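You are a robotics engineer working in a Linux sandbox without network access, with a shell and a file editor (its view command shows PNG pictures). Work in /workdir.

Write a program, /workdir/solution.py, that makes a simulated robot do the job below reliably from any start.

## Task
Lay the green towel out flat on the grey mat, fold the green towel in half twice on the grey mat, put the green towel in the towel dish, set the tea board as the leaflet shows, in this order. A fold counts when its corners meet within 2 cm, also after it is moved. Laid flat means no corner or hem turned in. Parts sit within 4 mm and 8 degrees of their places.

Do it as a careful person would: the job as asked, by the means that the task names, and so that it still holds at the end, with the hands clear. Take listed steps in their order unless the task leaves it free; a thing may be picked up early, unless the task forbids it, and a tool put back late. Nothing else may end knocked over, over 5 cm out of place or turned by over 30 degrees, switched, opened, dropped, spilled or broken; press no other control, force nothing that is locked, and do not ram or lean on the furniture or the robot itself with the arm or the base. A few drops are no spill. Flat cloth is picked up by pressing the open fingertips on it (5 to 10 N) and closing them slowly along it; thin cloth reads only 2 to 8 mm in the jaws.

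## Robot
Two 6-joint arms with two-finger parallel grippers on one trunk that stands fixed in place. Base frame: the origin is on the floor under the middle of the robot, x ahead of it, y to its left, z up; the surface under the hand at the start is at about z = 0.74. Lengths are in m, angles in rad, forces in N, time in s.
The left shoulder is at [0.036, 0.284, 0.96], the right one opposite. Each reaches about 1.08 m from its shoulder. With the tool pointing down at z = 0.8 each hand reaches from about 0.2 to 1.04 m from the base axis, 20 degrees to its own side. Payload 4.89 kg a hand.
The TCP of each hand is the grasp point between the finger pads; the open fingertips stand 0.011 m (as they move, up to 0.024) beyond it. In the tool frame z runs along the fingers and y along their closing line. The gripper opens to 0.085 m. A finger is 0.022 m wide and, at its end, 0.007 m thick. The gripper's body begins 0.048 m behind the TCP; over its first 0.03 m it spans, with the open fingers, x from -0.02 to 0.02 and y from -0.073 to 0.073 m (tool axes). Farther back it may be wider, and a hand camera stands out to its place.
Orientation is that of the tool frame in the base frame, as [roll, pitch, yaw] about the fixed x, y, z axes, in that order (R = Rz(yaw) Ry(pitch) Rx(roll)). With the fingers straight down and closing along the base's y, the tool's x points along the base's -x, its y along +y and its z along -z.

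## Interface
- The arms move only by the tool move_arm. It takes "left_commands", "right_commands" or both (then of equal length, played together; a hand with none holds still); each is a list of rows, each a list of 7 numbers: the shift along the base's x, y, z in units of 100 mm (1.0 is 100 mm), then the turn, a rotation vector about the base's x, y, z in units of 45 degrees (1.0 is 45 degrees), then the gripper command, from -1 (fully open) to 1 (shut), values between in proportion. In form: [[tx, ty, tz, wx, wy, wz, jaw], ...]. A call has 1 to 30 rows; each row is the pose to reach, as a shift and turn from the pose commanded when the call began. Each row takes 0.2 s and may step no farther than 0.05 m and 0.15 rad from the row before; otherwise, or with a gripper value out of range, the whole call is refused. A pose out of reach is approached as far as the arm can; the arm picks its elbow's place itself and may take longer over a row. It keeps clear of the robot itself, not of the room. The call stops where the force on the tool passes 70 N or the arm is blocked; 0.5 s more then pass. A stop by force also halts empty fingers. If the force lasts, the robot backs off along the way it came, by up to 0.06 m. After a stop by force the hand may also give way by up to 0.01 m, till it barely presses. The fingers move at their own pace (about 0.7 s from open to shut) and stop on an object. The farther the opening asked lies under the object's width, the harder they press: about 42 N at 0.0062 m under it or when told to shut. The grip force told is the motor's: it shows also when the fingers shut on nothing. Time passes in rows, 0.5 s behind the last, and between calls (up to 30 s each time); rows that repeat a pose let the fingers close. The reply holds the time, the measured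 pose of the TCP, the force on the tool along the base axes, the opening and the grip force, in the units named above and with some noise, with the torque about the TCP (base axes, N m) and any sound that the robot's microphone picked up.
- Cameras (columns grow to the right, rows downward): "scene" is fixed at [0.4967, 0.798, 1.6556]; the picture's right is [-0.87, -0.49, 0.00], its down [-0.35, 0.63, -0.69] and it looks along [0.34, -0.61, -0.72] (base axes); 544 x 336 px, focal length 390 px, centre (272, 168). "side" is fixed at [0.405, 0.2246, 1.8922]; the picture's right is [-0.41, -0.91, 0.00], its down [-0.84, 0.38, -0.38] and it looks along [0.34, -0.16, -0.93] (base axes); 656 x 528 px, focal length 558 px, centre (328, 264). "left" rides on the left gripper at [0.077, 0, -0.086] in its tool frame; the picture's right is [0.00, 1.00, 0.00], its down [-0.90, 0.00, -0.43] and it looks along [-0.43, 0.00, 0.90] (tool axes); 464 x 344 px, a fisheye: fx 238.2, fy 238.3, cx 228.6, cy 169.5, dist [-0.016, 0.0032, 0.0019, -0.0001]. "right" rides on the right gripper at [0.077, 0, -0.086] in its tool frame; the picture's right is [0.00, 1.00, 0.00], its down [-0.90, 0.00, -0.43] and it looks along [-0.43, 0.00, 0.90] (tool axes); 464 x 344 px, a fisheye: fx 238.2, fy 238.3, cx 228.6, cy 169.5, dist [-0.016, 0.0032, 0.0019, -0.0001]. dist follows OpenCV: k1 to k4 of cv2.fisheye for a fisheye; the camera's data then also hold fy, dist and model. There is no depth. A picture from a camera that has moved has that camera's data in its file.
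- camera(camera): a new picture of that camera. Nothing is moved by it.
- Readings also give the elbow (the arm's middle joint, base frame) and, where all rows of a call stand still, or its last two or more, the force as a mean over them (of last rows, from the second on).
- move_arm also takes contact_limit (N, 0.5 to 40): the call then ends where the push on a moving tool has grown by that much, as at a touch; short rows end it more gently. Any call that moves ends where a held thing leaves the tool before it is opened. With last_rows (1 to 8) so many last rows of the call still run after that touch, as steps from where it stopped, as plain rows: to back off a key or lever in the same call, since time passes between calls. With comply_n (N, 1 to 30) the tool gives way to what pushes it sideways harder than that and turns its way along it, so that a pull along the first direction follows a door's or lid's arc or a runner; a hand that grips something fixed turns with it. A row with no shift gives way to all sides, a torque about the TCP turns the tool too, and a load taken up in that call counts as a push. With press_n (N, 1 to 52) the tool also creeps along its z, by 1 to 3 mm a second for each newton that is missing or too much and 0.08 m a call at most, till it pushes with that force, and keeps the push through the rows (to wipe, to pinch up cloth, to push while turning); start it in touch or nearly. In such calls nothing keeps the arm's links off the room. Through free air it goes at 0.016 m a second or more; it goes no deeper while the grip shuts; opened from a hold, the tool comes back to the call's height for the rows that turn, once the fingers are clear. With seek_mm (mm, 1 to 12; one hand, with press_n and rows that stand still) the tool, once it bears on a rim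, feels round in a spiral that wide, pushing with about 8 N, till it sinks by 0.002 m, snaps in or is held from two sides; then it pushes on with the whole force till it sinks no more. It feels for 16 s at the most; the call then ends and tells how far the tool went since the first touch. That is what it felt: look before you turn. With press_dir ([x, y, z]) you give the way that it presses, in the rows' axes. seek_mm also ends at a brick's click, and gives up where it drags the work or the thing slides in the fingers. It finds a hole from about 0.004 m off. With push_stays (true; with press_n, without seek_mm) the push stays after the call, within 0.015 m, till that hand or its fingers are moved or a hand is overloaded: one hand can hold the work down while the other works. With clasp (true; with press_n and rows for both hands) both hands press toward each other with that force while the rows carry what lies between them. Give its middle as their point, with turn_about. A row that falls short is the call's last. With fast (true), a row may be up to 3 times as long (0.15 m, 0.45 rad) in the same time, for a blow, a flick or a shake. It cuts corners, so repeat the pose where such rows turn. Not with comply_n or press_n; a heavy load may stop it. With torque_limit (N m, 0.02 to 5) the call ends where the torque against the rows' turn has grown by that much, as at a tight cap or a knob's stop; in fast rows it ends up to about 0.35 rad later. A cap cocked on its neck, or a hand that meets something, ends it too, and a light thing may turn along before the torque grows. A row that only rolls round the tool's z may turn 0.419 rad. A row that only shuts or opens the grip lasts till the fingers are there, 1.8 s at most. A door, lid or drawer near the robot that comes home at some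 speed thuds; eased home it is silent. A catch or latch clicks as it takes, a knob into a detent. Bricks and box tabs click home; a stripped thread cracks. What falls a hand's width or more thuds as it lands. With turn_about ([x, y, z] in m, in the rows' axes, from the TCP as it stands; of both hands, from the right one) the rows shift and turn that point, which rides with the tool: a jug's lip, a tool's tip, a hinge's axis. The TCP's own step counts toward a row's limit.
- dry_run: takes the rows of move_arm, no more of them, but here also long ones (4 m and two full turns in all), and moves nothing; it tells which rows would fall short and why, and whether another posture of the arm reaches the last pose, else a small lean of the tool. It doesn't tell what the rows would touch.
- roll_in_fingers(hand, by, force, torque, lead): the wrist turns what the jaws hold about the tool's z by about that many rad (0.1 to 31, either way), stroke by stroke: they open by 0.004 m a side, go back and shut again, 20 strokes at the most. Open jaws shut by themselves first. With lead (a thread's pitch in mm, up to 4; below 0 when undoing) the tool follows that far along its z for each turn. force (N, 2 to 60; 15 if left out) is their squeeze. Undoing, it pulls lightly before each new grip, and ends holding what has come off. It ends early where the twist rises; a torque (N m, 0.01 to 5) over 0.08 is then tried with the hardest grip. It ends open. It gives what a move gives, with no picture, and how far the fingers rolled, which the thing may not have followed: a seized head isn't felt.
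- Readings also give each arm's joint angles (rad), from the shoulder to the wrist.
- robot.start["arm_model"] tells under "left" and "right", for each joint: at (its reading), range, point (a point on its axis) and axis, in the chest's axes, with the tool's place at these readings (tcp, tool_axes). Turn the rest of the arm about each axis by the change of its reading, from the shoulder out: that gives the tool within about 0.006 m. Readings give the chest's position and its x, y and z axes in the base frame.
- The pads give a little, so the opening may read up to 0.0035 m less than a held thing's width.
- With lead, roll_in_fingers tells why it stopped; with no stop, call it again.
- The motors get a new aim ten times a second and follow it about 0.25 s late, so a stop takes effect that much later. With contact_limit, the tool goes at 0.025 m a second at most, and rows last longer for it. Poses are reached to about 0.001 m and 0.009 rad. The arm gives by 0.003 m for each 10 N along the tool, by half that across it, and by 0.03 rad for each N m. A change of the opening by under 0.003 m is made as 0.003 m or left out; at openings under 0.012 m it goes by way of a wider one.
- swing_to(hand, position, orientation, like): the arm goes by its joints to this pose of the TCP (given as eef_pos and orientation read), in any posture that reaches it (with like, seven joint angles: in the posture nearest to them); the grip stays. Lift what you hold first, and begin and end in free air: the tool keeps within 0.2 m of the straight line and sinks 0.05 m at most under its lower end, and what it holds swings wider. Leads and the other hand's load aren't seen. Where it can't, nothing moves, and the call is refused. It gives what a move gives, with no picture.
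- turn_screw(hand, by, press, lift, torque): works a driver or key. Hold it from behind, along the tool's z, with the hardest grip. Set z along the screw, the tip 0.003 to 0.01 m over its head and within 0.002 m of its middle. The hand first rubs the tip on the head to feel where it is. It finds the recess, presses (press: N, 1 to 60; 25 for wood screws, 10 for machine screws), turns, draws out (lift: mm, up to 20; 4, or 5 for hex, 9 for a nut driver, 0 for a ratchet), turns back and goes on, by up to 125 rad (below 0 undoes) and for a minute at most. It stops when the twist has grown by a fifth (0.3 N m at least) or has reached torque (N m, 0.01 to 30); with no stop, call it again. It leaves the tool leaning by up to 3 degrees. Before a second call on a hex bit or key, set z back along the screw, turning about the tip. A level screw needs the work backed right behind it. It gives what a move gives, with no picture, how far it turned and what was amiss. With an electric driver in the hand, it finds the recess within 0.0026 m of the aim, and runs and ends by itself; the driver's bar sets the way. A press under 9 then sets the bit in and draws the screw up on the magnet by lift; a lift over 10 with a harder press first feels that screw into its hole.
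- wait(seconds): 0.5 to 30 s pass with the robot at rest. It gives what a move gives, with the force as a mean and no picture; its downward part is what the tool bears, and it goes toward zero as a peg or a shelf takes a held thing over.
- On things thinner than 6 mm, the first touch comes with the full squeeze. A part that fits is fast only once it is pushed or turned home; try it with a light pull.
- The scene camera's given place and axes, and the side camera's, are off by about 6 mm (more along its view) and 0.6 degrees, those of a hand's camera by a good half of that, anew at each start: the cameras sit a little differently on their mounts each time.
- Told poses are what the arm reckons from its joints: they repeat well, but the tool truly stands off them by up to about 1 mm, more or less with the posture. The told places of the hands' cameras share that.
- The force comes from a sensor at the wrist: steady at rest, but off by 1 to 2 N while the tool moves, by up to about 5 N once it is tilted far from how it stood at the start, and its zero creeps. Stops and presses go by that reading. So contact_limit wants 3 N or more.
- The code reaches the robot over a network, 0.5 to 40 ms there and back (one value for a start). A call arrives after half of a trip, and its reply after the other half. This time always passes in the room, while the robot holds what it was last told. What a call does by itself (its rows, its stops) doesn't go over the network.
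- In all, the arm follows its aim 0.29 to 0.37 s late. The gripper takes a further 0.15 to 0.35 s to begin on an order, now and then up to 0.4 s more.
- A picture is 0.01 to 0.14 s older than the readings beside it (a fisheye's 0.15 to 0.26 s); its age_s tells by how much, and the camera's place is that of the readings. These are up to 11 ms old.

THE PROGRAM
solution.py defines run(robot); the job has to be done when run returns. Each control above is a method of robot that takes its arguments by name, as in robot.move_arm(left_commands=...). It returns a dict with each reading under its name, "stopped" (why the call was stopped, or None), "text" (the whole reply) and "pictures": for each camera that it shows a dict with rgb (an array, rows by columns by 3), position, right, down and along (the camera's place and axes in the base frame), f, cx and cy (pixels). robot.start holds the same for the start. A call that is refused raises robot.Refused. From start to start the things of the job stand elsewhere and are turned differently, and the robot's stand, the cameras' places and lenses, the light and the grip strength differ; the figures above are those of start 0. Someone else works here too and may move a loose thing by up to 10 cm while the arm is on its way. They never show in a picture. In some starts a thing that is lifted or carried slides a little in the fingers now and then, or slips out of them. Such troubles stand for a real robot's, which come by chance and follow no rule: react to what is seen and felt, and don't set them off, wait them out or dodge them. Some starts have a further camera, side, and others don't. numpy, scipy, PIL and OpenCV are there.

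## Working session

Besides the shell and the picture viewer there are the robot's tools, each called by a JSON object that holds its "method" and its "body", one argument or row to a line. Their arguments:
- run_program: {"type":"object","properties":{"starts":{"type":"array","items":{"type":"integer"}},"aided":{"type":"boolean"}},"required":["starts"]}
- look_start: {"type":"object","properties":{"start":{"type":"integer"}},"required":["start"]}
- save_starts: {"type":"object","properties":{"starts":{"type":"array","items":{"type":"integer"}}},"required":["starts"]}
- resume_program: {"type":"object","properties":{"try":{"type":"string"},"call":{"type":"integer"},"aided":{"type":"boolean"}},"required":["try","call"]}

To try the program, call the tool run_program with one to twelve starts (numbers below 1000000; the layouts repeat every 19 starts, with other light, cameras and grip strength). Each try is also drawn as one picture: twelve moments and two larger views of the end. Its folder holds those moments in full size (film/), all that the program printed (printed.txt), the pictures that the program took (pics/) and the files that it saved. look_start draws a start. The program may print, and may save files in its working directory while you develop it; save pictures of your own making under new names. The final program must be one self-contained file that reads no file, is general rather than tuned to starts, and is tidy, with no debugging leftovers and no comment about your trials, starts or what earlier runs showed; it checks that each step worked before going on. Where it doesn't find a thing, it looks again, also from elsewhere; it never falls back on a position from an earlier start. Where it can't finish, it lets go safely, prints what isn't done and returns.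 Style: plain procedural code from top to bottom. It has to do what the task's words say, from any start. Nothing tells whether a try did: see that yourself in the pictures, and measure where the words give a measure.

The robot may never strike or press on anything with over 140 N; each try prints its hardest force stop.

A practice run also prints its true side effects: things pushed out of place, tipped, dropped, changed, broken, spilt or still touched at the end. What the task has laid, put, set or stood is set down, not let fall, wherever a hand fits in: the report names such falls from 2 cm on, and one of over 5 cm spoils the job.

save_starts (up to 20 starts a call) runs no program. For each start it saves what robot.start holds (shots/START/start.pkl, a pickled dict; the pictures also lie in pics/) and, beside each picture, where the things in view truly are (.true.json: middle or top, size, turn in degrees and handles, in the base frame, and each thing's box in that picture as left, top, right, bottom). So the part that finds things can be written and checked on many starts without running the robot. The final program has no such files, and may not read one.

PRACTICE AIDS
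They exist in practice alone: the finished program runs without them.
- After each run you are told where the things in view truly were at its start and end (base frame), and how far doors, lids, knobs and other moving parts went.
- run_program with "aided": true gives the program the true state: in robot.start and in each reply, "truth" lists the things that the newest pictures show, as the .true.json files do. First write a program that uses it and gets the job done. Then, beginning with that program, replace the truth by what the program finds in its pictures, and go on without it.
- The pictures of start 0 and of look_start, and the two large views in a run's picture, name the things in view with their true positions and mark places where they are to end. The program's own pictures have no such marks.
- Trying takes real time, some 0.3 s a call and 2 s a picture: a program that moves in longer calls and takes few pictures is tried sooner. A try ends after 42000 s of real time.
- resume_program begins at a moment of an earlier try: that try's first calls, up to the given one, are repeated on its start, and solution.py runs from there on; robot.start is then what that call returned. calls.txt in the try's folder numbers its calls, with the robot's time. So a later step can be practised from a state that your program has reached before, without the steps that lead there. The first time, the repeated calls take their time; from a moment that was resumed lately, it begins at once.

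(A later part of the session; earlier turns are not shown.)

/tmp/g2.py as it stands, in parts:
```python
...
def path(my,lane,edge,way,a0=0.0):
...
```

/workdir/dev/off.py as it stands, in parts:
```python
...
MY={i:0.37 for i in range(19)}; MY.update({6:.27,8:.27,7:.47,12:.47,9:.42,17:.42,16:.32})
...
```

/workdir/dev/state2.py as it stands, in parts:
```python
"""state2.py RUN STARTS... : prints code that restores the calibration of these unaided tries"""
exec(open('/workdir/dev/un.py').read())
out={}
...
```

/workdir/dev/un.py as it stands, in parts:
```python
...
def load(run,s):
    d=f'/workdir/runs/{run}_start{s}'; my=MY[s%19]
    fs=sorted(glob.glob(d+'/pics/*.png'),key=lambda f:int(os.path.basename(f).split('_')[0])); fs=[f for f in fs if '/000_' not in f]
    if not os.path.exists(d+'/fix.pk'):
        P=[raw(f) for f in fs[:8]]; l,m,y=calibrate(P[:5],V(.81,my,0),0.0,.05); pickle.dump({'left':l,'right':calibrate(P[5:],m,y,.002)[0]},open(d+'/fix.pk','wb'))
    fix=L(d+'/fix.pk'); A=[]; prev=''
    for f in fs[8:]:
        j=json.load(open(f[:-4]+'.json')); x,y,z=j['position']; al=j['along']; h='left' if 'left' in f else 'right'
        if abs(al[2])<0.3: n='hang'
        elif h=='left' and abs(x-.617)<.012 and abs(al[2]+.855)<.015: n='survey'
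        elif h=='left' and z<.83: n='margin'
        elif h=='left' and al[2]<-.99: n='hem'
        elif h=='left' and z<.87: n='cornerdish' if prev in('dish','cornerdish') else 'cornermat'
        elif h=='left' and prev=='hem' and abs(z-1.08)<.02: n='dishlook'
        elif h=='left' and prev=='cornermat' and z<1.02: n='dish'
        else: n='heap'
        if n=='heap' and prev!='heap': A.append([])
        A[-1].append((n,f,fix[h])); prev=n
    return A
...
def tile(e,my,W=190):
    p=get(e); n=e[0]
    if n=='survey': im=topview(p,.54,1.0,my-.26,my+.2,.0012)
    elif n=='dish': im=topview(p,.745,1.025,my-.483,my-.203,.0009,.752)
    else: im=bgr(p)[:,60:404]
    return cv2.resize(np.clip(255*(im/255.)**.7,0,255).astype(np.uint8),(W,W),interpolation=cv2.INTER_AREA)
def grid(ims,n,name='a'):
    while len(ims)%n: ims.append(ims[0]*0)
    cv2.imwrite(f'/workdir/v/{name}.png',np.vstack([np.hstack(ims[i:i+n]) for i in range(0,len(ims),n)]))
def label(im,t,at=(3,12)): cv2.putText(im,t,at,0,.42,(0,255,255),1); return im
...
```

```bash
cd /workdir; sed -n 880,1230p solution.py
```

```text
    move(**{h: (None, None, max(0.05, S["jaw"][h])) for h in free}, hold=3)
    move(**{h: above(h, 0.8) for h in HANDS}, step=0.01)
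    if np.linalg.norm((pose("left")[0] - pose("right")[0])[:2]) < 0.35:
        move(**{h: aside(h) for h in HANDS}, step=0.025)
    for h in free:
        go(h, *parking(h))
    if keeper:
        go(keeper, at_height(keeper, max(1.25, pose(keeper)[0][2]), 0.03), *[tips(keeper, on_mat(-0.08, -0.1, z), heading(keeper, S["mat"]), least=0.2) for z in (0.5, 0.03)])
        go(keeper, (None, None, 0.085), hold=3)
        withdraw([keeper])
        go(keeper, *parking(keeper))


def catch_lowest(h, head, lean):
    """The hand takes the lowest tip of the towel that hangs from the other. Gives the length that hung."""
    other, deeper = HANDS[h == "left"], 0.0
    for _ in range(5):
        top, pics = fingertips(other), []
        for swing in (-0.5, 0.0, 0.5):
            go(h, (lifted(top, 1.14) - 0.16 * flat(head + swing), point(head + swing, 1.2), 0.07), hold=2 + 12 * (not pics))
            pics.append(shot(h))
        tip = hanging_tip(pics, top)
        if not holds(other) or tip is None and top[2] < 1.37:
            raise Trouble("the towel fell")
        if tip is None:
            go(other, at_height(other, pose(other)[0][2] + 1.35 - top[2]), step=0.03)
            continue
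        change = np.clip(top[2] + 1.11 - tip[2], 1.34, 1.55) - top[2]
        if abs(change) > 0.015:
            go(other, at_height(other, pose(other)[0][2] + change), step=0.03)
            if abs(change) > 0.09:
                continue
            tip = tip + fingertips(other) - top
        aim, slope = tip + (0.008 + deeper) * UP + 0.5 * deeper * flat(head), lean
        while slope > 1.4 and not feasible(h, aim - 0.1 * unit(point(head, slope)[:, 2] + flat(head)), point(head, slope)):
            slope -= 0.05
        R = point(head, slope)
        go(h, (aim - 0.1 * unit(R[:, 2] + flat(head)), R), (aim - 0.05 * R[:, 2],), (aim - 0.004 * R[:, 2],))
        go(h, (None, None, 0.0))
        if holds(h):
            return fingertips(other)[2] - tip[2]
        deeper += 0.012
        go(h, (None, None, 0.07), (aim - 0.13 * flat(head),), hold=2)
    raise Trouble("no corner of the hanging towel could be caught")


def hang_from_left():
    """The left hand holds the towel high, and the right one gets ready under it."""
    p, R = pose("right")
    high = V(S["mat"][0] - 0.13, 0.6 * S["mat"][1] + 0.01, 1.5)
    move(left=[(lifted(high, 1.3) + [0, 0.04, 0], point(0.0, 1.2, 2.5)), (high, point(0.25, 1.14, 2.85))],
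         right=[(p - 0.1 * R[:, 2] - [0, 0.03, 0],), (lifted(high, 1.14) - 0.18 * flat(0.1), point(0.1, 1.2), 0.07)])


def pass_over(keeper):
    """Both hands come level with the towel slack between them, and the other one lets go."""
    apart = max(0.17, 0.8 * np.linalg.norm(pose("left")[0] - pose("right")[0])) * V(0.15, -0.99, 0)
    if keeper == "left":
        p = on_mat(-0.07, -0.06, 0.5)
        move(left=(p, point(-0.3, 1.5, 1.4)), right=(p + apart, point(0.5, 1.2)))
    else:
        p = on_mat(-0.07, -0.24, 0.58)
        move(left=(p - apart, point(0.0, 1.2, 2.0)), right=(p, point(heading("right", p), 1.35)))
    if not holds(keeper):
        raise Trouble("the towel slipped out of the fingers")
    go(HANDS[keeper == "left"], (None, None, 0.07))
    if keeper == "right":
        p, R = pose("left")
        go("left", (p - 0.1 * R[:, 2],), (on_mat(-0.26, -0.05, 0.4), point(-0.3, 1.2)))


def take_diagonal():
    """Starting from the right hand's hold, the hands take the lowest tip in turn until they hold opposite corners."""
    for _ in range(4):
        catch_lowest("left", -0.3, 2.0)
        pass_over("left")
        hang_from_left()
        if catch_lowest("right", 0.55, 1.7) > 1.17 * TOWEL:
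            return
        pass_over("right")
    raise Trouble("the towel did not hang out by a corner")


def cloth_frame(along, normal, bend):
    """The tool's axes when the cloth leaves the jaws along that line, bent by that much from the fingers."""
    t = V(-np.sin(bend), 0, -np.cos(bend))
    return np.c_[along, normal, np.cross(along, normal)] @ np.c_[t, [0, 1, 0], np.cross(t, [0, 1, 0])].T


def lay_triangle():
    """The towel is laid doubled along its diagonal, its free corners away from the robot; the right hand keeps its corner."""
    (pl, Rl), (pr, Rr) = pose("left"), pose("right")
    span = np.linalg.norm(pl - pr) - 0.01
    along, ahead = flat(DIAGONAL), flat(DIAGONAL - np.pi / 2)

    def both(forward, height, pitch, span, rise=0.0):
        p = on_mat(-0.2, -0.22, 0.06 + height) + ahead * forward
        normal = -UP * np.cos(pitch) - ahead * np.sin(pitch)
        return (p + along * span + rise * UP, cloth_frame(-along, -normal, 1.75)), (p, cloth_frame(along, normal, 1.7))

    left, right = both(0.24, 0.26, 0.15, span)
    ways = dict(left=[], right=[])
    for t in (0.25, 0.5, 0.75, 1.0):
        middle = (pl + pr) / 2 * (1 - t) + (left[0] + right[0]) / 2 * t
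        half = unit(unit(pl - pr) * (1 - t) + along * t) * span / 2
        ways["left"].append((middle + half, between((pl, Rl, 0), (*left, 0), t)[1]))
        ways["right"].append((middle - half, between((pr, Rr, 0), (*right, 0), t)[1]))
    move(**ways)
    way = [both(*w, span + 0.02, rise) for *w, rise in
           ((0.24, 0.19, 0.35, 0), (0.17, 0.13, 0.55, 0), (0.02, 0.01, 0.85, 0.03), (0, 0, 0.85, 0.04))]
    move(left=[w[0] for w in way], right=[w[1] for w in way], step=0.03)
    p, R = pose("left")
    go("left", (p - 0.03 * along,), (None, None, 0.05), (None,), (None,), (p - 0.05 * R[:, 2] + 0.06 * UP,))


def take_apex():
    """The left hand pinches the upper one of the triangle's two free corners."""
    for attempt in range(3):
        apex, hem = max(vertices(survey()), key=lambda v: v[0] @ flat(DIAGONAL - np.pi / 2), default=(None, None))
        if apex is None or not holds("right"):
            break
        inward = np.cross(UP, hem)
        middle = apex - hem * (0.018 + 0.008 * attempt) + inward * (0.031 + 0.004 * attempt)
        yaw = angle(hem) if hem[1] > -0.3 else angle(-hem)
        pinch({"left": grip("left", middle, inward, yaw)}, 0.04)
        if width("left") > 0.0034:
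            raise Trouble("both free corners were pinched at once")
        if holds("left"):
            return
    raise Trouble("the towel's free corner could not be pinched")


def lay_sheet():
    """The towel, held by two neighbouring corners, is set down at its far hem and laid toward the robot.

    The held hem is let go beyond the table's edge, where it hangs out straight; the right hand waits till enough is seen to lie on the mat.
    """
    far = V(S["front"] + TOWEL - 0.044, S["lane"] - TOWEL / 2 + 0.03, TOP)

    def both(back, height, span):
        t = np.clip((0.3 - height) / 0.28, 0, 1)
        p = far + [-back, 0, height]
        return {"left": (p + [0, span, 0.004 * t], tool(np.pi / 2, 0.35 + 0.3 * t)),
                "right": (p + [0.01 * t, 0, 0], point(0.68, 1.3 - 0.6 * min(1, 1.3 * t), -2.05 + 0.45 * t))}

    def apart():
        return np.linalg.norm((pose("left")[0] - pose("right")[0])[:2])

    move(**{h: [above(h, 1.0), w] for h, w in both(0.05, 0.35, min(TOWEL - 0.06, apart())).items()})
    go("left", (pose("left")[0] + [0, 0.06, 0],), contact_limit=3.5, step=0.02)
    span = apart() - 0.006
    move(**both(0, 0.325, span), step=0.02, hold=7)
    way = [both(back, height, span) for back, height in ((0.005, 0.295), (0.11, 0.19), (0.21, 0.09), (0.275, 0.04), (0.318, 0.005))]
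    move(**{h: [w[h] for w in way] for h in HANDS}, step=0.025)
    for h in HANDS:
        if h == "right":
            far_corners(survey(), 0.166)
        go(h, (None, None, 0.04), hold=4)
        go(h, (pose(h)[0] - 0.05 * pose(h)[1][:, 2],), step=0.015)
    go("right", (lifted(pose("right")[0], 0.84) - [0, 0.08, 0],), parking("right")[1])


def far_corners(rim, least):
    """The right and the left far corner of the towel, which has to lie spread out and at least that far on the table."""
    tops = extremes(rim)[1:3]
    if np.linalg.norm(tops[0] - tops[1]) < 0.8 * TOWEL or min(tops[:, 0].min() - 0.07, tops[:, 0].mean() - least) < S["front"]:
        raise Trouble("the towel did not come down spread out")
    return tops


def walk_on():
    """Tugs at the two far corners in turn draw the towel onto the mat."""
    goals = np.array([V(S["mat"][0] + 0.12, S["lane"] + side * TOWEL / 2, 0) for side in (-1, 1)])
    for _ in range(14):
        tops = far_corners(survey(), 0.1)
        lag, drift = (goals - tops)[:, 0], (goals - tops)[:, 1].mean()
        k = lag.argmax()
        if lag[k] < 0.009:
            break
        stroke, side = min(lag[k] + 0.004, np.ptp(lag) + 0.032, 0.065), 2 * k - 1
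        way = V(stroke, side * 0.25 * stroke + np.clip(drift, -0.25 * stroke, 0.25 * stroke), 0)
        tug(tops[k] - [0.03, side * 0.043, 0], way, 11, 0.04)


def smooth():
    """Strokes of the fingertips unroll tips that are turned in and draw out what falls short of a square. Gives the towel's corners."""
    strokes = np.zeros(16, int)
    for attempt in range(9):
        rim = survey()
        corners, ends, places = box(rim), lost_tips(rim), shortfalls(rim)
        lost, short = V(*[gap for _, gap in ends]) - 0.003 * (strokes[::4] > 0), V(*[np.linalg.norm(way) for _, way in places])
        if short.max() > 0.045 or abs(corners - S["mat"]).max() > MAT / 2 + 0.01:
            break
        if lost.max() > 0.0075:
            k = 4 * lost.argmax()
            out = unit(corners[k // 4] - corners.mean(0))
            tip, gap = ends[k // 4]
            edge = lifted(rim[np.argmin(3 * abs((rim - tip[:2]) @ np.cross(UP, out)[:2]) - rim @ out[:2])])
            way, under = max(gap, short[k]) * out, (strokes[k] + (k in (4, 8))) % 3
        elif short.max() > 0.009 + 0.0003 * attempt:
            k = short.argmax()
            (edge, way), under = places[k], strokes[k] % 4 == 3
            out = unit(way) if k % 4 else unit(edge - corners.mean(0))
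        else:
            return corners
        if under:
            unroll(edge, out, 1 + (np.linalg.norm(way) > 0.02))
        else:
            tug(edge - 0.012 * out, way + 0.003 * unit(way), 4 + 3 * min(2, strokes[k]))
        strokes[k] += 1
    raise Trouble("the towel does not lie flat on the mat")


def unroll(edge, out, strokes):
    """Inward strokes roll out what is turned under at that edge; an outward one draws the towel straight again."""
    for k in range(strokes):
        tug(edge - (0.008 + 0.013 * k) * out, -0.028 * out)
    tug(edge - (0.015 + 0.013 * strokes) * out, 0.028 * strokes * out, 5)


def tug(start, way, force=4, opening=0.0, z=TOP):
    """The left hand's fingertips press on the cloth, which lies on the height z, and slide it along."""
    R = upright("left", lifted(start + way * (way[0] > 0), z), 0.0, spare=0.02)
    go("left", above("left", z + 0.05), *[resting(lifted(start, z + height), R, opening) for height in (0.07, 0.015)], hold=1)
    go("left", resting(lifted(start, z + 0.003), R, opening), step=0.008)
    go("left", (None,), hold=2, **pressing(force))
    go("left", (pose("left")[0] + way,), step=min(0.01, np.linalg.norm(way) / 2.9), hold=1, **pressing(force))


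def measure(rim):
    """The corners of an outline's rectangle, its two sides, and how far the outline keeps from the worst corner."""
    corners = box(rim)
    return corners, np.linalg.norm(corners[[1, 3]] - corners[0], axis=1), max(np.linalg.norm(rim - c[:2], axis=1).min() for c in corners)


# ---- Folding the towel and putting it away ----

def folded(rim, least, most, bluntness):
    """The corners of the towel's outline. If its layers lie on each other, they are sharp and the two sides within these bounds."""
    if rim is None:
        raise Trouble("the towel is not where it was laid")
    corners, sides, blunt = measure(rim)
    if (sides < least).any() or (sides > most).any() or blunt > bluntness:
        raise Trouble("the corners of the folded towel do not meet")
    return corners


def fold_one(corners):
    """Both hands lift the towel by its middle line and lay it down doubled, with the crease toward the robot."""
    ends = {"right": (corners[0] + corners[1]) / 2, "left": (corners[2] + corners[3]) / 2}
    across, least = unit(ends["left"] - ends["right"]), {"left": 0.0, "right": 0.55}
    ends = {h: ends[h] + 0.016 * k * across for h, k in zip(HANDS, (-1, 1))}
    for attempt in range(3):
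        pinch({h: grip(h, ends[h], np.cross(across, UP), angle(-across), least[h], 0.012) for h in HANDS if not holds(h)}, 0.04, 7 + attempt, 0.012)
        if all(map(holds, HANDS)):
            break
    else:
        raise Trouble("the towel's middle line could not be pinched")
    half = np.linalg.norm(ends["left"] - ends["right"]) / 2

    def both(way, opening=0.0):
        return {h: [tips(h, V(S["mat"][0] + x, S["lane"] + k * half, TOP + z), -np.pi / 2, opening, least=least[h]) for x, z in way]
                for h, k in zip(HANDS, (1, -1))}

    move(**both([(-0.038, 0.12), (0.0, 0.175), (0.035, 0.17)]), step=0.03, hold=4)
    move(**both([(0.035, 0.152), (0.015, 0.138), (-0.06, 0.13), (-0.115, 0.075), (-0.16, 0.025), (-0.178, 0.008)]), step=0.025, hold=1)
    move(**both([(-0.178, 0.009)], 0.02), hold=3)
    move(**both([(-0.19, 0.012)], 0.04), hold=2)
    withdraw()


def bare_margin(corners):
    """The upper layer is drawn toward the crease until a strip of the lower one is bare. Gives the middle of the lower hem."""
    across = unit(corners[3] + corners[2] - corners[1] - corners[0])
    ahead = np.cross(across, UP)
    hem, crease = (corners[1] + corners[2]) / 2, (corners[0] + corners[3]) / 2
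    for attempt in range(4):
        view = turn(UP, angle(ahead) + 0.6) @ tool(np.pi, 0.45, np.pi)
        go("left", above("left", 0.84), (lifted(hem, TOP + 0.08) - 0.02 * ahead, view, 0.085), (lifted(hem, TOP + 0.04) - 0.02 * ahead,), hold=2)
        end, bare = hem_lines(shot("left"), hem, ahead)
        hem = hem + end * ahead
        if bare > 0.016:
            break
        if bare > 0.008 - 0.0002 * attempt:
            return hem
        go("left", above("left", 0.84))
        stroke = min(bare - 0.0115, -0.0055)
        for side in (1, -1) if attempt < 2 else (0,):
            tug(crease + 0.028 * ahead + 0.1 * side * across, stroke * (ahead - 0.2 * side * across), force=7 + attempt, opening=0.07)
    raise Trouble("the lower layer's hem could not be bared")


def pinch_middle(corners, hem):
    """The right hand pinches the middle of the crease, the left one both hems, standing on the lower. Gives the place between them."""
    across = unit(corners[3] + corners[2] - corners[1] - corners[0])
    ahead = np.cross(across, UP)
    R, steep = (tool(angle(ahead), lean, angle(ahead)) for lean in (-0.5, -0.25))
    go("left", resting(lifted(hem, TOP + 0.14) + 0.02 * ahead, steep, 0.085), resting(lifted(hem, TOP + 0.03), R, 0.085), hold=2)
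    hem, crease = hem + (hem_lines(shot("left"), hem, ahead)[0] - 0.0015) * ahead, (corners[0] + corners[3]) / 2 + 0.011 * ahead
    go("left", (lifted(hem, TOP + 0.14) + 0.02 * ahead + 0.03 * across, steep, 0.04))
    job = grip("right", crease, across, angle(ahead), spare=0.014)
    go("right", resting(lifted(crease, TOP + 0.075) - 0.03 * ahead - 0.1 * across, job[2], 0.04))
    stand({"right": job}, 0.04, height=0.05)
    for hands in (HANDS, ["left"], ["left"], ["left"]):
        stand({"left": (hem, across, R)}, 0.04)
        move(**{h: (None,) for h in hands}, hold=2, **pressing(7))
        gather(hands, 0.04, lift=0.006)
        if holds("left"):
            break
        hem = hem - 0.0015 * ahead
    if not all(map(holds, HANDS)):
        raise Trouble("the folded towel's middle line could not be pinched")
    return (hem + crease) / 2, angle(ahead)


def fold_two(middle, yaw):
    """Moving as one, the hands lift the towel, turn it by a quarter and draw it over the table's edge, which combs its layers together."""
    held = {h: pose(h) for h in HANDS}

    def both(way, opening=0.0):
        return {h: [(lifted(place, z) + turn(UP, t * (np.pi / 2 - yaw)) @ (p - middle), turn(UP, t * (np.pi - angle(R[:, 1]))) @ R, opening)
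                    for place, z, t in way] for h, (p, R) in held.items()}

    def at(*way):
        return [(V(S["mat"][0] + x, S["edge"] + 0.085, 0), z, 1) for x, z in way]

    goal, brink = at((-0.13, 0))[0][0], S["front"] - S["mat"][0]
    move(**both([(middle + (goal - middle) * shift, z, t) for shift, z, t in
                 ((0, 0.024, 0), (0.15, 0.065, 0), (0.8, 0.115, 0.15), (1, 0.165, 0.4), (1, 0.17, 0.7), (1, 0.17, 1))]), step=0.03, spin=0.1)
    if not all(map(holds, HANDS)):
        raise Trouble("the towel slipped out of the fingers")
    move(**both(at((brink - 0.051, 0.165), (brink - 0.061, 0.095))), step=0.04, hold=2)
    move(**both(at((brink + 0.049, 0.09), (-0.115, 0.05), (-0.065, 0.012), (-0.05, 0.002))), step=0.025, hold=1)
    move(**both(at((-0.04, 0.004)), 0.024), hold=4)
    withdraw()


def locate_dish():
    """The dish's middle and its axes, as the left hand sees them."""
    for x, y, z in ((0, -0.3, 0.28), (-0.05, -0.25, 0.35), (-0.05, -0.1, 0.4)):
        go("left", (on_mat(x, y, z), tool(0, 0.3, -0.2), 0.085), hold=2)
        found = find_dish(shot("left"), on_mat(x + 0.05, y))
        if found:
            S["dish"] = found[0], turn(UP, found[1])
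            return
    raise Trouble("the towel dish was not found")


def carry(corners):
    """The left hand gathers the closed corner of the folded towel and draws it over the rim into the dish, all layers trailing."""
    inward = unit(corners[3] - corners[1])
```

```bash
cd /workdir; sed -n 1230,1580p solution.py
```

```text
    inward = unit(corners[3] - corners[1])
    for attempt in range(3):
        start = corners[1] + (0.017 + 0.007 * attempt) * inward
        pinch({"left": grip("left", start, np.cross(UP, inward), angle(inward))}, 0.072, lift=0.004)
        if width("left") > 0.003 - 0.001 * attempt:
            break
        go("left", (None, None, 0.04), hold=3)
    else:
        raise Trouble("the folded towel could not be pinched")
    dish, frame = S["dish"]
    goal, yaw = dish + frame @ [0.058, -0.069, 0] + 0.004 * attempt * inward, angle(frame @ [-1, 1, 0])
    way = [tips("left", lifted(start + (goal - start) * t, TOP + z), yaw, level=0.75, spare=0.008) for t, z in ((0.04, 0.03), (0.12, 0.05), (0.45, 0.055), (0.8, 0.04), (0.92, 0.025), (1, 0.009))]
    for w in way[:3], way[3:]:
        go("left", *w, step=0.012, hold=1)
    go("left", (None, None, 0.035), hold=4)
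    withdraw(["left"])
    go("left", (lifted(dish, 0.94) + [-0.04, 0.04, 0], tool(0, 0.35, -0.3), 0.085), hold=2)
    corners = folded(outline(shot("left"), dish, TOP + 0.008, 0.2), (0.149, 0.143), (0.171, 0.1615), 0.02)
    if abs((corners - dish) @ frame).max() > DISH / 2 + 0.005:
        raise Trouble("the towel does not lie inside the dish")
    match_corners(corners, TOP + 0.007, 0.011)


def loose_corners(corners, z):
    """What a close look at the folded towel's loose corners shows."""
    out = unit(corners[3] - corners[1])
    go("left", above("left", 0.86))
    for lean, back in ((0.3, 0.052), (0.22, 0.066)):
        place, R = corners[3] - back * out, turn(UP, angle(out)) @ tool(np.pi, lean, np.pi)
        go("left", (lifted(place, TOP + 0.1), R, 0.085), (lifted(place, TOP + 0.055),), hold=3)
        seen = splay(shot("left"), corners, z)
        if seen:
            return seen
    raise Trouble("the loose corners of the folded towel were not seen")


def match_corners(corners, z, slack):
    """Light strokes along the second crease draw the top layer's loose corner toward those below it, until they are seen to meet."""
    for attempt in range(3):
        top, along, across = loose_corners(corners, z)
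        if across > 0.0115:
            break
        if along < min(slack + 0.0025 * attempt, 0.017):
            return
        tug(top + 0.025 * unit(corners[1] - corners[3]), unit(corners[3] - corners[0]) * min(along - 0.004, 0.012), z=z + 0.002)
    raise Trouble("the loose corners of the folded towel do not meet")


def quartered():
    """The corners of the towel that lies folded twice on the mat. It is wider than long if a hidden layer falls short."""
    corners = folded(survey(), (0.155, 0.15), (0.1672, 0.1645), 0.021)
    if np.linalg.norm(corners[3] - corners[0]) > np.linalg.norm(corners[1] - corners[0]) + 0.0012:
        raise Trouble("the layers of the folded towel have shifted")
    match_corners(corners, TOP + 0.002, 0.016)
    go("left", above("left", 0.86))
    return corners


def put_towel_away():
    """Lays the towel out, folds it twice and puts it in the dish."""
    pick_up()
    take_diagonal()
    lay_triangle()
    take_apex()
    lay_sheet()
    walk_on()
    fold_one(smooth())
    hem = bare_margin(folded(survey(), (0.1515, 0.31), (0.166, 0.3235), 0.0135))
    fold_two(*pinch_middle(box(survey()), hem))
    locate_dish()
    carry(quartered())


# ---- Setting the tea board ----

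# Each tea thing: its width and height where it is gripped, how far the fingertips reach under that, its radius and its height.
GRIPS = {"teapot": (0.058, 0.027, 0.016, 0.03, 0.052), "strainer": (0.041, 0.034, 0.013, 0.021, 0.039),
         "lid": (0.013, 0.025, 0.0085, 0.022, 0.032), "cup": (0.046, 0.032, 0.02, 0.023, 0.034)}
# The leaflet's steps: the thing, its place on the board, the height of its foot there, what it sits on and the foot of that.
SETTING = (("teapot", (0, 0.0355), BOARD_TOP, "big ring", BOARD_TOP), ("strainer", (0, 0.0355), 0.7785, "teapot", BOARD_TOP),
           ("lid", (0, 0.0355), 0.81, "strainer", 0.7785), ("cup", (0.061, -0.041), BOARD_TOP, "small ring", BOARD_TOP),
           ("cup", (0, -0.041), BOARD_TOP, "small ring", BOARD_TOP), ("cup", (-0.061, -0.041), BOARD_TOP, "small ring", BOARD_TOP))


def on_board(board, spot, z):
    return lifted(board[0] + board[1] @ [*spot, 0], z)


def facing(yaw, lean):
    """The tool's axes with the camera on the side of yaw and the fingers leaned that way."""
    return tool(yaw + np.pi, lean, yaw)


def gripping(kind, place, yaw, lean):
    span, height, depth = GRIPS[kind][:3]
    R = facing(yaw, lean)
    return place + height * UP + R[:, 2] * ((depth - 0.007 * np.sin(lean)) / np.cos(lean) - tip_length(span)), R


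def looking(kind, place, yaw):
    """The waypoint that brings the camera straight over a thing."""
    R = facing(yaw, 0.2)
    return place + (LOOKS[kind][0] + 0.235) * UP - R @ [0.077, 0, -0.086], R


def within_reach(p, R):
    """The right arm gets there, and its forearm stays over this table wherever it is low."""
    end = links("right", p, R)["end"]
    return feasible("right", p, R, 0.008) and (end[1] > S["side"] + 0.008 or end[2] > 1.07)


def posts(kind, place, spout=0.0):
    """Upright cylinders (x, y, top, radius) that enclose a tea thing."""
    radius, top = GRIPS[kind][3:]
    arms = [place + k * flat(spout) for k in (-0.048, -0.038, 0.038, 0.048)] if kind == "teapot" else []
    return [(*place[:2], place[2] + top, radius)] + [(*p[:2], place[2] + top, 0.007) for p in arms]


def slab(middle, R, size, top):
    """Upright cylinders that fill a flat box."""
    return [(*(middle + R @ [u, v, 0])[:2], top, 0.012) for u in np.linspace(-1, 1, 11) * (size[0] / 2 - 0.01)
            for v in np.linspace(-1, 1, 11) * (size[1] / 2 - 0.01)]


def hand_points(p, R, opening):
    """Points on the outside of the fingers, the gripper's body and the camera."""
    tip, half = tip_length(opening), opening / 2
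    finger = ((half, tip), (half + 0.008, tip), (half + 0.009, tip - 0.02), (half + 0.016, tip - 0.035), (half + 0.031, tip - 0.055), (0.07, -0.08))
    body = ((-0.02, -0.048), (-0.04, -0.08), (-0.04, -0.12), (0.05, -0.065), (0.075, -0.06), (0.1, -0.07))
    points = [(x, side * y, z) for x in (-0.012, 0, 0.012) for side in (-1, 1) for y, z in finger]
    return p + np.array(points + [(x, y, z) for y in (-0.025, 0, 0.025) for x, z in body]) @ R.T


def gaps(points, obstacles):
    """How far each point is beside each obstacle, and how far over it."""
    obstacles = np.array(obstacles)
    return np.linalg.norm(points[:, None, :2] - obstacles[:, :2], axis=-1) - obstacles[:, 3], points[:, None, 2] - obstacles[:, 2]


def carrying(kind, source, goal, yaws, lean, obstacles):
    """Waypoints that take the held thing, upright, clear over whatever is in its way."""
    count = 3 + int(max(np.linalg.norm(goal - source) / 0.015, abs(yaws[1] - yaws[0]) / 0.13))
    rings = ((0.01, 0), (0.023, 0)) + ((0.04, 0.012), (0.055, 0.018)) * (kind == "teapot")
    underside = np.array([radius * flat(a) + height * UP for a in np.arange(0, 6.2, 0.4) for radius, height in rings])
    way, rises = [], []
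    for place, yaw in zip(np.linspace(lifted(source, TABLE), lifted(goal, TABLE), count), np.linspace(*yaws, count)):
        way.append(gripping(kind, place, yaw, lean))
        beside, higher = gaps(np.r_[hand_points(*way[-1], GRIPS[kind][0]), place + underside], obstacles)
        rises.append(0.01 - higher[beside < 0.006].min(initial=0.003))
    return [(p + rise * UP, R) for (p, R), rise in zip(way, ndimage.maximum_filter1d(rises, 3))]


def choose_grip(kind, source, base, seat, goal, obstacles, stack, spouts):
    """The hand's yaw at the source and at the goal, and its lean, that leave the most room."""
    def room(place, shown, at, yaw, lean):
        p, R = gripping(kind, place, yaw, lean)
        free = 0.2 < yaw - heading("right", place) < 2 * np.pi - 0.2
        if not (free and within_reach(p, R) and within_reach(*looking(shown, at, yaw))):
            return -1.0
        return min(0.012, np.maximum(*gaps(hand_points(p, R, GRIPS[kind][0] + 0.012), obstacles)).min())

    options, yaws = [], np.arange(0, 7.1, 0.13)
    for lean in np.arange(0, 0.85, 0.1):
        ends = {yaw: room(goal, seat, base, yaw, lean) for yaw in yaws} if not spouts else None
        for yaw in yaws:
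            first, skew = room(source, kind, source, yaw, lean), abs(np.sin(yaw - spouts[0])) if spouts else 0.0
            if first < 0.001 or skew > 0.65:
                continue
            if spouts:
                ends = {end: room(goal, seat, base, end, lean) for end in yaw + wrap(spouts[1] - spouts[0]) + V(-2, 0, 2) * np.pi}
            options += [(min(first, last) + 0.2 * (first + last) - 0.012 * lean - 0.003 * skew - 0.0005 * abs(end - yaw), yaw, end, lean)
                        for end, last in ends.items() if last > 0.001]
    for score, yaw, end, lean in sorted(options, reverse=True)[:300]:
        way = carrying(kind, source, goal, (yaw, end), lean, obstacles + stack)
        if all(within_reach(*w) for w in way + [(way[-1][0] + 0.05 * UP, way[-1][1])]):
            return yaw, end, lean
    raise Trouble("the hand has no room to grip the " + kind)


def look_for(kind, place, yaw):
    """Looks closely at a thing that should be at that place. Gives its exact middle and the picture."""
    go("right", above("right", 0.89), looking(kind, place, yaw), hold=2)
    pic = shot("right")
    found = find_round(pic, kind, place, place[2], 0.012)
    if not found:
        raise Trouble("the " + kind + " is not where it should be")
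    seen = centred(pic, kind, found[0])
    return seen, pic


def survey_tea(done):
    """Looks over the tea things, from further places if any is missing. Gives the board and the things that are not yet set."""
    things = {}
    taken = {k: [spot for name, spot, *_ in done if name == k] for k in GRIPS}
    loose = {k: sum(name == k for name, *_ in SETTING) - len(taken[k]) for k in GRIPS}
    for x, y, z in ((-0.06, -0.47, 0.28), (-0.1, -0.4, 0.24), (-0.02, -0.55, 0.3), (-0.08, -0.3, 0.3)):
        go("right", above("right", 0.92), (on_mat(x, y, z), facing(np.pi, 0.05), 0.085), hold=2)
        pic = shot("right")
        board = S["board"] = board_frame(pic, on_mat(-0.1, -0.3), S["board"][1][:, 0] if S["board"] else flat(1.0)) or S["board"]
        if board is None:
            continue
        for k in GRIPS:
            for foot in (TABLE, BOARD_TOP):
                for p in find_round(pic, k, on_mat(-0.06, -0.42), foot, 0.3) if len(things.setdefault(k, [])) < loose[k] else []:
                    known = [q for q, _ in things[k]] + [on_board(board, spot, foot) for spot in taken[k]]
                    inside = (abs((p - board[0]) @ board[1])[:2] < V(*BOARD) / 2).all()
                    if all(np.linalg.norm(p - q) > 0.03 for q in known) and inside == (foot > TABLE) and len(things[k]) < loose[k]:
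                        things[k].append((p, spout_heading(pic, centred(pic, k, p)) if k == "teapot" else 0.0))
        if all(len(things[k]) == loose[k] for k in GRIPS):
            return board, things
    raise Trouble("the " + (next(k for k in GRIPS if len(things[k]) < loose[k]) if board else "tea board") + " was not found")


def true_camera():
    """Two opposite looks at the teapot show by how much the right camera's place is still off."""
    place = survey_tea([])[1]["teapot"][0][0]
    yaws = [a for a in np.arange(0.8, 3.0, 0.2) if all(within_reach(*looking("teapot", place, a + k)) for k in (0, np.pi))]
    if yaws:
        (first, pic), (second, _) = (look_for("teapot", place, min(yaws, key=lambda a: abs(a - 1.8)) + k) for k in (0, np.pi))
        S["fix"]["right"][:3] += axes(pic) @ (second - first) / 2


def take_part(kind, place, yaw, lean):
    """Grips a tea thing, after a last look that it still stands there."""
    p, R = gripping(kind, place, yaw, lean)
    span, height, depth, _, top = GRIPS[kind]
    go("right", (lifted(p, pose("right")[0][2]), R, 0.085), (p + (top - height + depth + 0.02) * UP,), hold=2)
    if not find_round(shot("right"), kind, place, place[2], 0.005, 0.5):
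        raise Trouble("the " + kind + " has been moved")
    go("right", (None, None, max(0.03, span + 0.012)))
    if go("right", (p,), step=0.005, hold=2, contact_limit=5)["stopped"]:
        raise Trouble("the fingers met something beside the " + kind)
    go("right", (p, R, span - 0.007), hold=4)
    if not squeezes("right"):
        raise Trouble("the fingers missed the " + kind)
    S["laden"] = True


def lower_part(p, R, under):
    """Lowers the held thing till it bears, to that far under p at most. Gives how far over p the hand is then, and the push on it."""
    go("right", (lifted(p, pose("right")[0][2]), R), hold=3)
    free = wrench("right")
    for _ in range(4):
        stopped = go("right", (p - under * UP,), step=0.0015, contact_limit=3.5)["stopped"]
        go("right", (None,), hold=2)
        force, torque = (now - before for now, before in zip(wrench("right"), free))
        high = pose("right")[0][2] - p[2]
        if not stopped or force[2] > 1.5 or high < 0.0025:
            break
    return high, torque


def let_go():
    """The fingers open a little and rise off the thing."""
    S["laden"] = False
    go("right", (None, None, min(0.085, width("right") + 0.012)), hold=4)
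    go("right", above("right", pose("right")[0][2] + 0.045), step=0.015)


def set_part(step):
    """Does one step of the leaflet, and checks that the thing then sits in its place."""
    kind, spot, foot, seat, seat_foot = SETTING[step]
    board, things = survey_tea(SETTING[:step])
    middle, frame = board
    source, spout = things[kind].pop(np.argmax([p[1] for p, _ in things[kind]]))
    if kind == "teapot":
        source, pic = look_for(kind, source, max(np.pi + V(0, -0.7, 0.7, -1.4, 1.4), key=lambda a: within_reach(*looking(kind, source, a))))
        spout = spout_heading(pic, source)
    base, wanted = on_board(board, spot, seat_foot), angle(frame[:, 1]) + np.pi / 2
    obstacles = slab(middle, frame, BOARD, BOARD_TOP + 0.003) + slab(*S["dish"], (DISH, DISH), TABLE + 0.022)
    obstacles += [post for k in things for p, a in things[k] for post in posts(k, p, a)]
    stack = [post for k, at, z, _, _ in SETTING[:step] for post in posts(k, on_board(board, at, z), wanted)]
    yaw, end, lean = choose_grip(kind, source, base, seat, lifted(base, foot), obstacles + (stack if kind == "cup" else []), stack,
                                 (spout, wanted) if kind == "teapot" else None)
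    if np.linalg.norm((source - base)[:2]) > 0.05:
        S["seat"] = look_for(seat, base, end)[0]
    goal = lifted(base if S["seat"] is None else S["seat"], foot)
    source, pic = look_for(kind, source, yaw)
    turned = wrap(spout_heading(pic, source) - spout) if kind == "teapot" else 0.0
    if abs(turned) > 0.15:
        raise Trouble("the teapot has been turned")
    way = carrying(kind, source, goal, (yaw, end - turned), lean, obstacles + stack)
    take_part(kind, source, yaw, lean)
    go("right", *way, step=0.025, hold=1)
    # The fingertips reach under the strainer's collar, so it sinks the last bit into the teapot by itself.
    short = 0.0095 * (kind == "strainer")
    p, R = gripping(kind, goal + short * UP + turn(UP, end) @ S["nudge"], end - turned, lean)
    high, torque = lower_part(p, R, 0.008 * (not short))
    if abs(high) > 0.003:
        S["nudge"] = S["nudge"] - 0.0012 * turn(UP, -end) @ unit(np.cross(UP, torque))
        go("right", above("right", pose("right")[0][2] + 0.01), *[(p + max(high, 0) * UP, R) for p, R in way[::-1]], step=0.025)
        lower_part(*gripping(kind, source, yaw, lean), 0.008)
        raise Trouble("the " + kind + " did not go into its place")
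    let_go()
    sits, pic = look_for(kind, goal, end)
    turned = wrap(spout_heading(pic, sits) - wanted) if kind == "teapot" else 0.0
    # The strainer and the lid are centred by what they sit in; their height has shown that they went in.
    slack = {"teapot": 0.0019 + 0.0008 * S["nudge"].any(), "strainer": 0.005, "lid": 0.012, "cup": 0.0027}[kind]
    if np.linalg.norm(sits - goal) > slack or abs(turned) > 0.08:
        S["nudge"][1] -= np.clip(0.7 * (sits - goal) @ flat(end + np.pi / 2), -0.002, 0.002)
        raise Trouble("the " + kind + " does not sit in its place")


def set_board():
    """Sets the tea things on the board one by one, with the right hand."""
    S["board"] = None
    go("left", *parking("left"))
    persist(true_camera, let_go, 3)
    for step in range(len(SETTING)):
        S.update(seat=None, nudge=np.zeros(3))
        persist(set_part, let_go, 7, step)
    go("right", above("right", 0.95), (on_mat(-0.06, -0.4, 0.24), facing(np.pi, 0.05), 0.085), hold=2)


# ---- The whole job ----

def persist(job, recover, tries, *args):
    """Does a job; whenever it goes wrong, the hands are made free and it is done over."""
    for attempt in range(1, tries + 1):
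        try:
            return job(*args)
        except (Trouble, ValueError, IndexError) as trouble:
            print(f"{job.__name__}, attempt {attempt}: {trouble}")
            if recover:
                persist(recover, None, 3)
    raise Trouble(f"{job.__name__} failed {tries} times")


def release():
    """Both grippers open where they are."""
    S["laden"] = False
    move(**{h: (None, None, min(0.085, width(h) + 0.02)) for h in HANDS}, hold=3)


def run(robot):
    begin(robot)
    undone = ["laying out, folding and putting away the towel", "setting the tea board"]
    try:
        persist(locate_mat, None, 3)
        persist(put_towel_away, put_down, 12)
        undone.pop(0)
        set_board()
        undone.pop(0)
    except Trouble as trouble:
        print("Stopped:", trouble)
        with contextlib.suppress(Trouble):
            release()
    print("Not done: " + "; ".join(undone) if undone else "The towel lies folded in its dish and the tea board is set.")
```

```bash
cd /workdir; cat > /tmp/w1.py <<'E'
exec(open('/workdir/dev/un.py').read())
run=sys.argv[1]; ims=[]
for s in map(int,sys.argv[2:]):
    my=MY[s%19]; a=load(run,s)[-1]
    A=load(run,s)
    a=[x for x in A if any(e[0]=='dish' for e in x)][-1]
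    names=[e[0] for e in a]
    im=names.index('margin'); sv=[i for i,n in enumerate(names) if n=='survey']
    before=[i for i in sv if i<im]
    sel=[a[before[-2]],a[before[-1]],a[sv[-1]],[e for e in a if e[0]=='cornermat'][-1],[e for e in a if e[0]=='dish'][-1],[e for e in a if e[0]=='cornerdish'][-1]]
    ims+=[label(tile(e,my,260),f'{s} '+os.path.basename(e[1])[:-4]) for e in sel]
grid(ims,6)
E
sed -i 's/for f in fs\[8:\]:/for f in fs[(9 if int(run)>=90 else 8):]:/' dev/un.py
rm -f v/a.png; python3 /tmp/w1.py 090 178 177 169 170 175 176; for s in 169 170 175 177; do echo == $s; cat runs/090_start$s/printed.txt; done
```

```text
== 169
put_towel_away, attempt 1: the lower layer's hem could not be bared
put_towel_away, attempt 2: the towel does not lie flat on the mat
put_towel_away, attempt 3: the loose corners of the folded towel do not meet
set_part, attempt 1: a thing slipped out of the fingers
set_part, attempt 2: the teapot has been turned
set_part, attempt 3: a thing slipped out of the fingers
The towel lies folded in its dish and the tea board is set.
== 170
put_towel_away, attempt 1: the corners of the folded towel do not meet
put_towel_away, attempt 2: the towel did not come down spread out
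put_towel_away, attempt 3: the corners of the folded towel do not meet
put_towel_away, attempt 4: the corners of the folded towel do not meet
put_towel_away, attempt 5: the loose corners of the folded towel do not meet
put_towel_away, attempt 6: both free corners were pinched at once
put_towel_away, attempt 7: the loose corners of the folded towel do not meet
put_towel_away, attempt 8: the towel did not come down spread out
put_towel_away, attempt 9: the loose corners of the folded towel do not meet
put_towel_away, attempt 10: the loose corners of the folded towel do not meet
put_towel_away, attempt 11: the loose corners of the folded towel do not meet
set_part, attempt 1: the cup has been moved
The towel lies folded in its dish and the tea board is set.
== 175
put_towel_away, attempt 1: the corners of the folded towel do not meet
put_towel_away, attempt 2: the layers of the folded towel have shifted
put_towel_away, attempt 3: the towel did not come down spread out
put_towel_away, attempt 4: the corners of the folded towel do not meet
put_towel_away, attempt 5: the towel does not lie inside the dish
put_towel_away, attempt 6: the towel does not lie flat on the mat
The towel lies folded in its dish and the tea board is set.
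== 177
put_towel_away, attempt 1: the corners of the folded towel do not meet
put_towel_away, attempt 2: the corners of the folded towel do not meet
put_towel_away, attempt 3: the towel does not lie flat on the mat
put_towel_away, attempt 4: the towel slipped out of the fingers
set_part, attempt 1: the teapot has been moved
set_part, attempt 2: the teapot does not sit in its place
The towel lies folded in its dish and the tea board is set.
```

View /workdir/v/a.png

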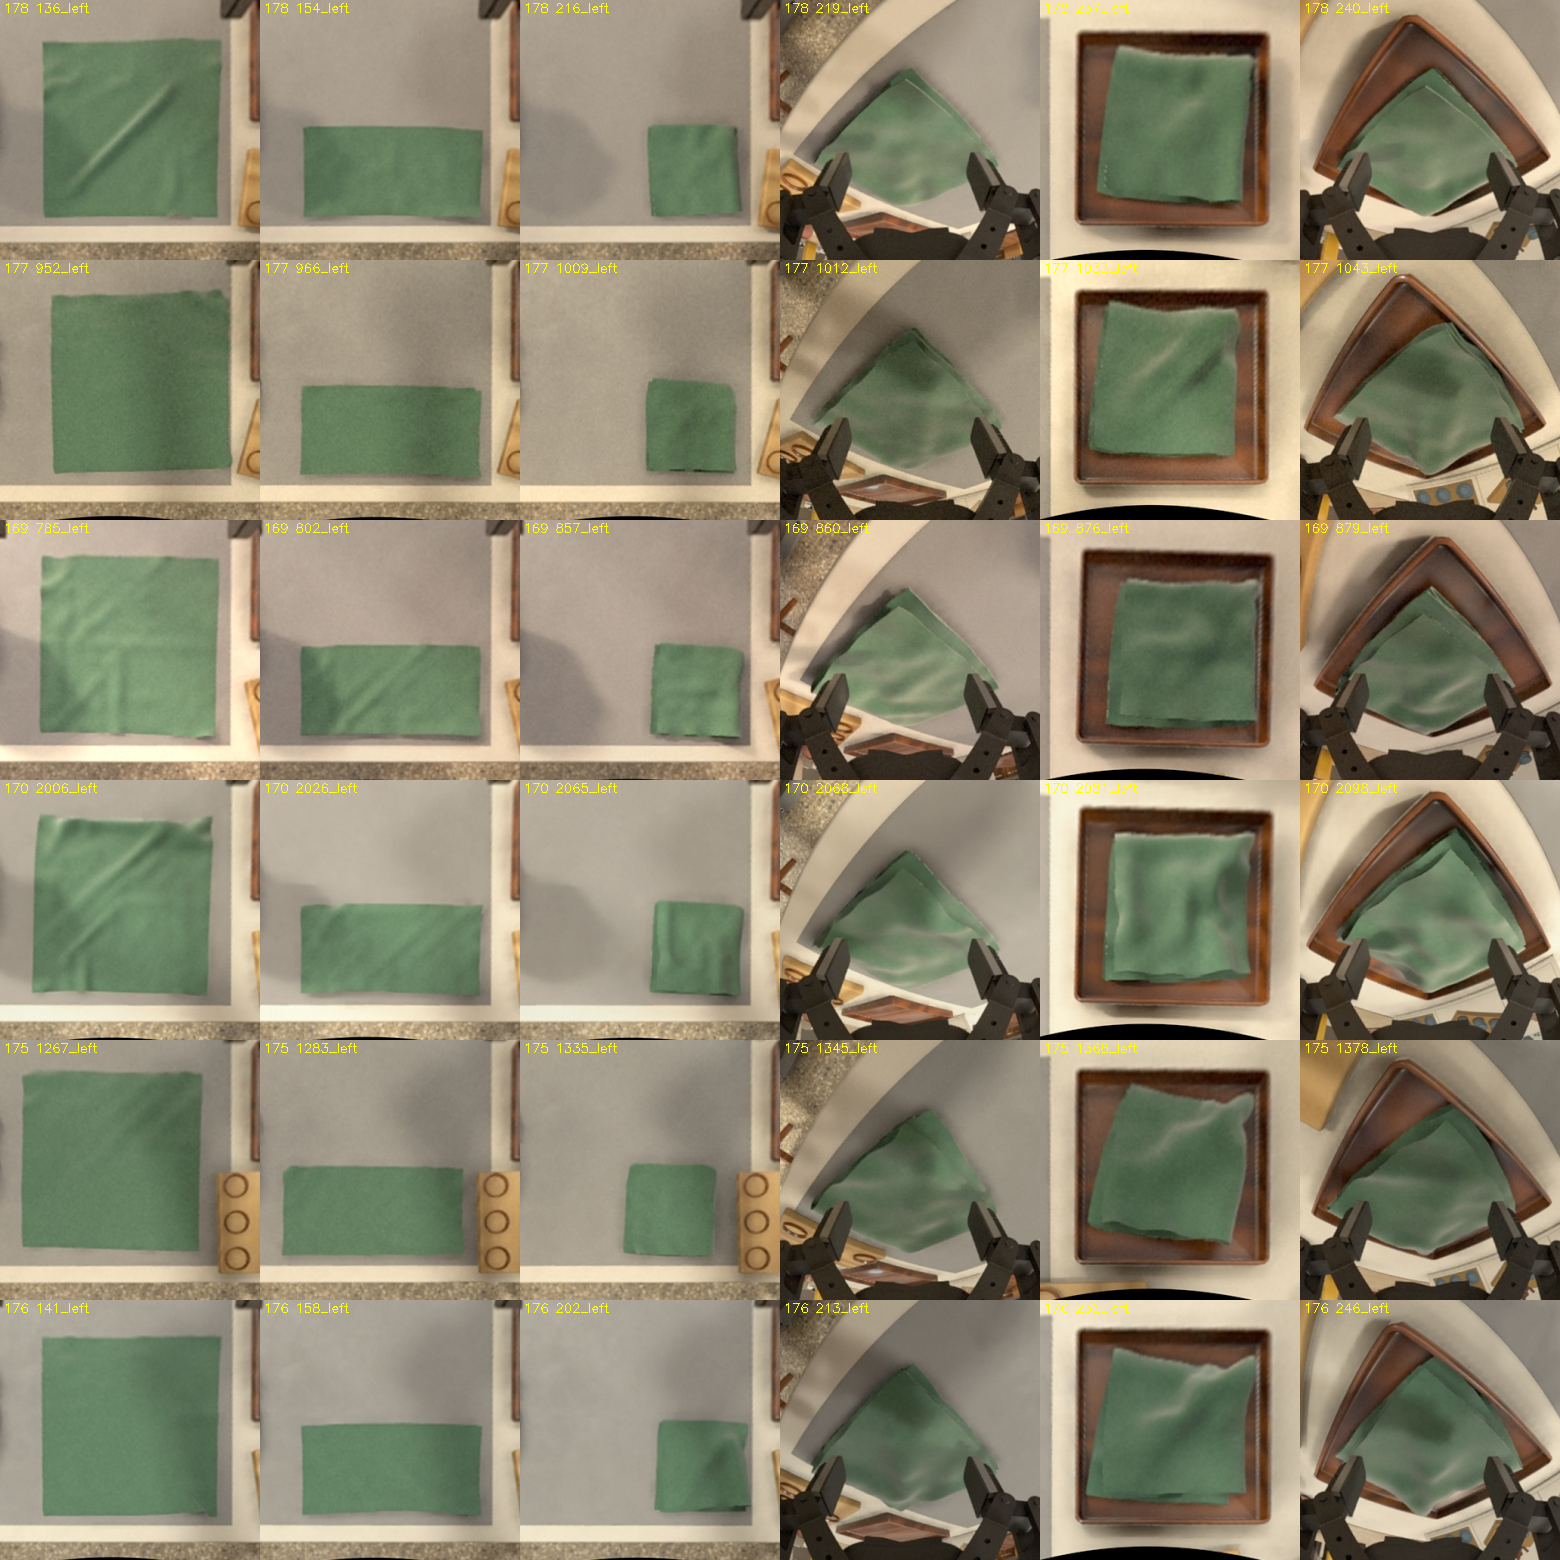

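```bash
cd /workdir; cat > /tmp/w2.py <<'E'
import cv2,numpy as np,sys
ims=[]
for a in sys.argv[1:]:
    s,n=a.split(':'); im=cv2.imread(f'/workdir/runs/090_start{s}/pics/{n}_left.png')[40:200,130:340]
    im=cv2.resize(np.clip(255*(im/255.)**.7,0,255).astype(np.uint8),None,fx=2.4,fy=2.4,interpolation=cv2.INTER_CUBIC); cv2.putText(im,a,(3,14),0,.5,(0,255,255),1); ims.append(im)
while len(ims)%3: ims.append(ims[0]*0)
cv2.imwrite('/workdir/v/a.png',np.vstack([np.hstack(ims[i:i+3]) for i in range(0,len(ims),3)]))
E
ls runs/090_start177/pics | grep png | sort -n | awk -F_ '$1>1005 && $1<1050' | tr '\n' ' '; rm -f v/a.png; python3 /tmp/w2.py 178:219 178:240 177:1012 177:1036 177:1043 169:879
```

```text
1007_left.png 1009_left.png 1012_left.png 1033_left.png 1036_left.png 1043_left.png 1046_right.png 1048_right.png 
```

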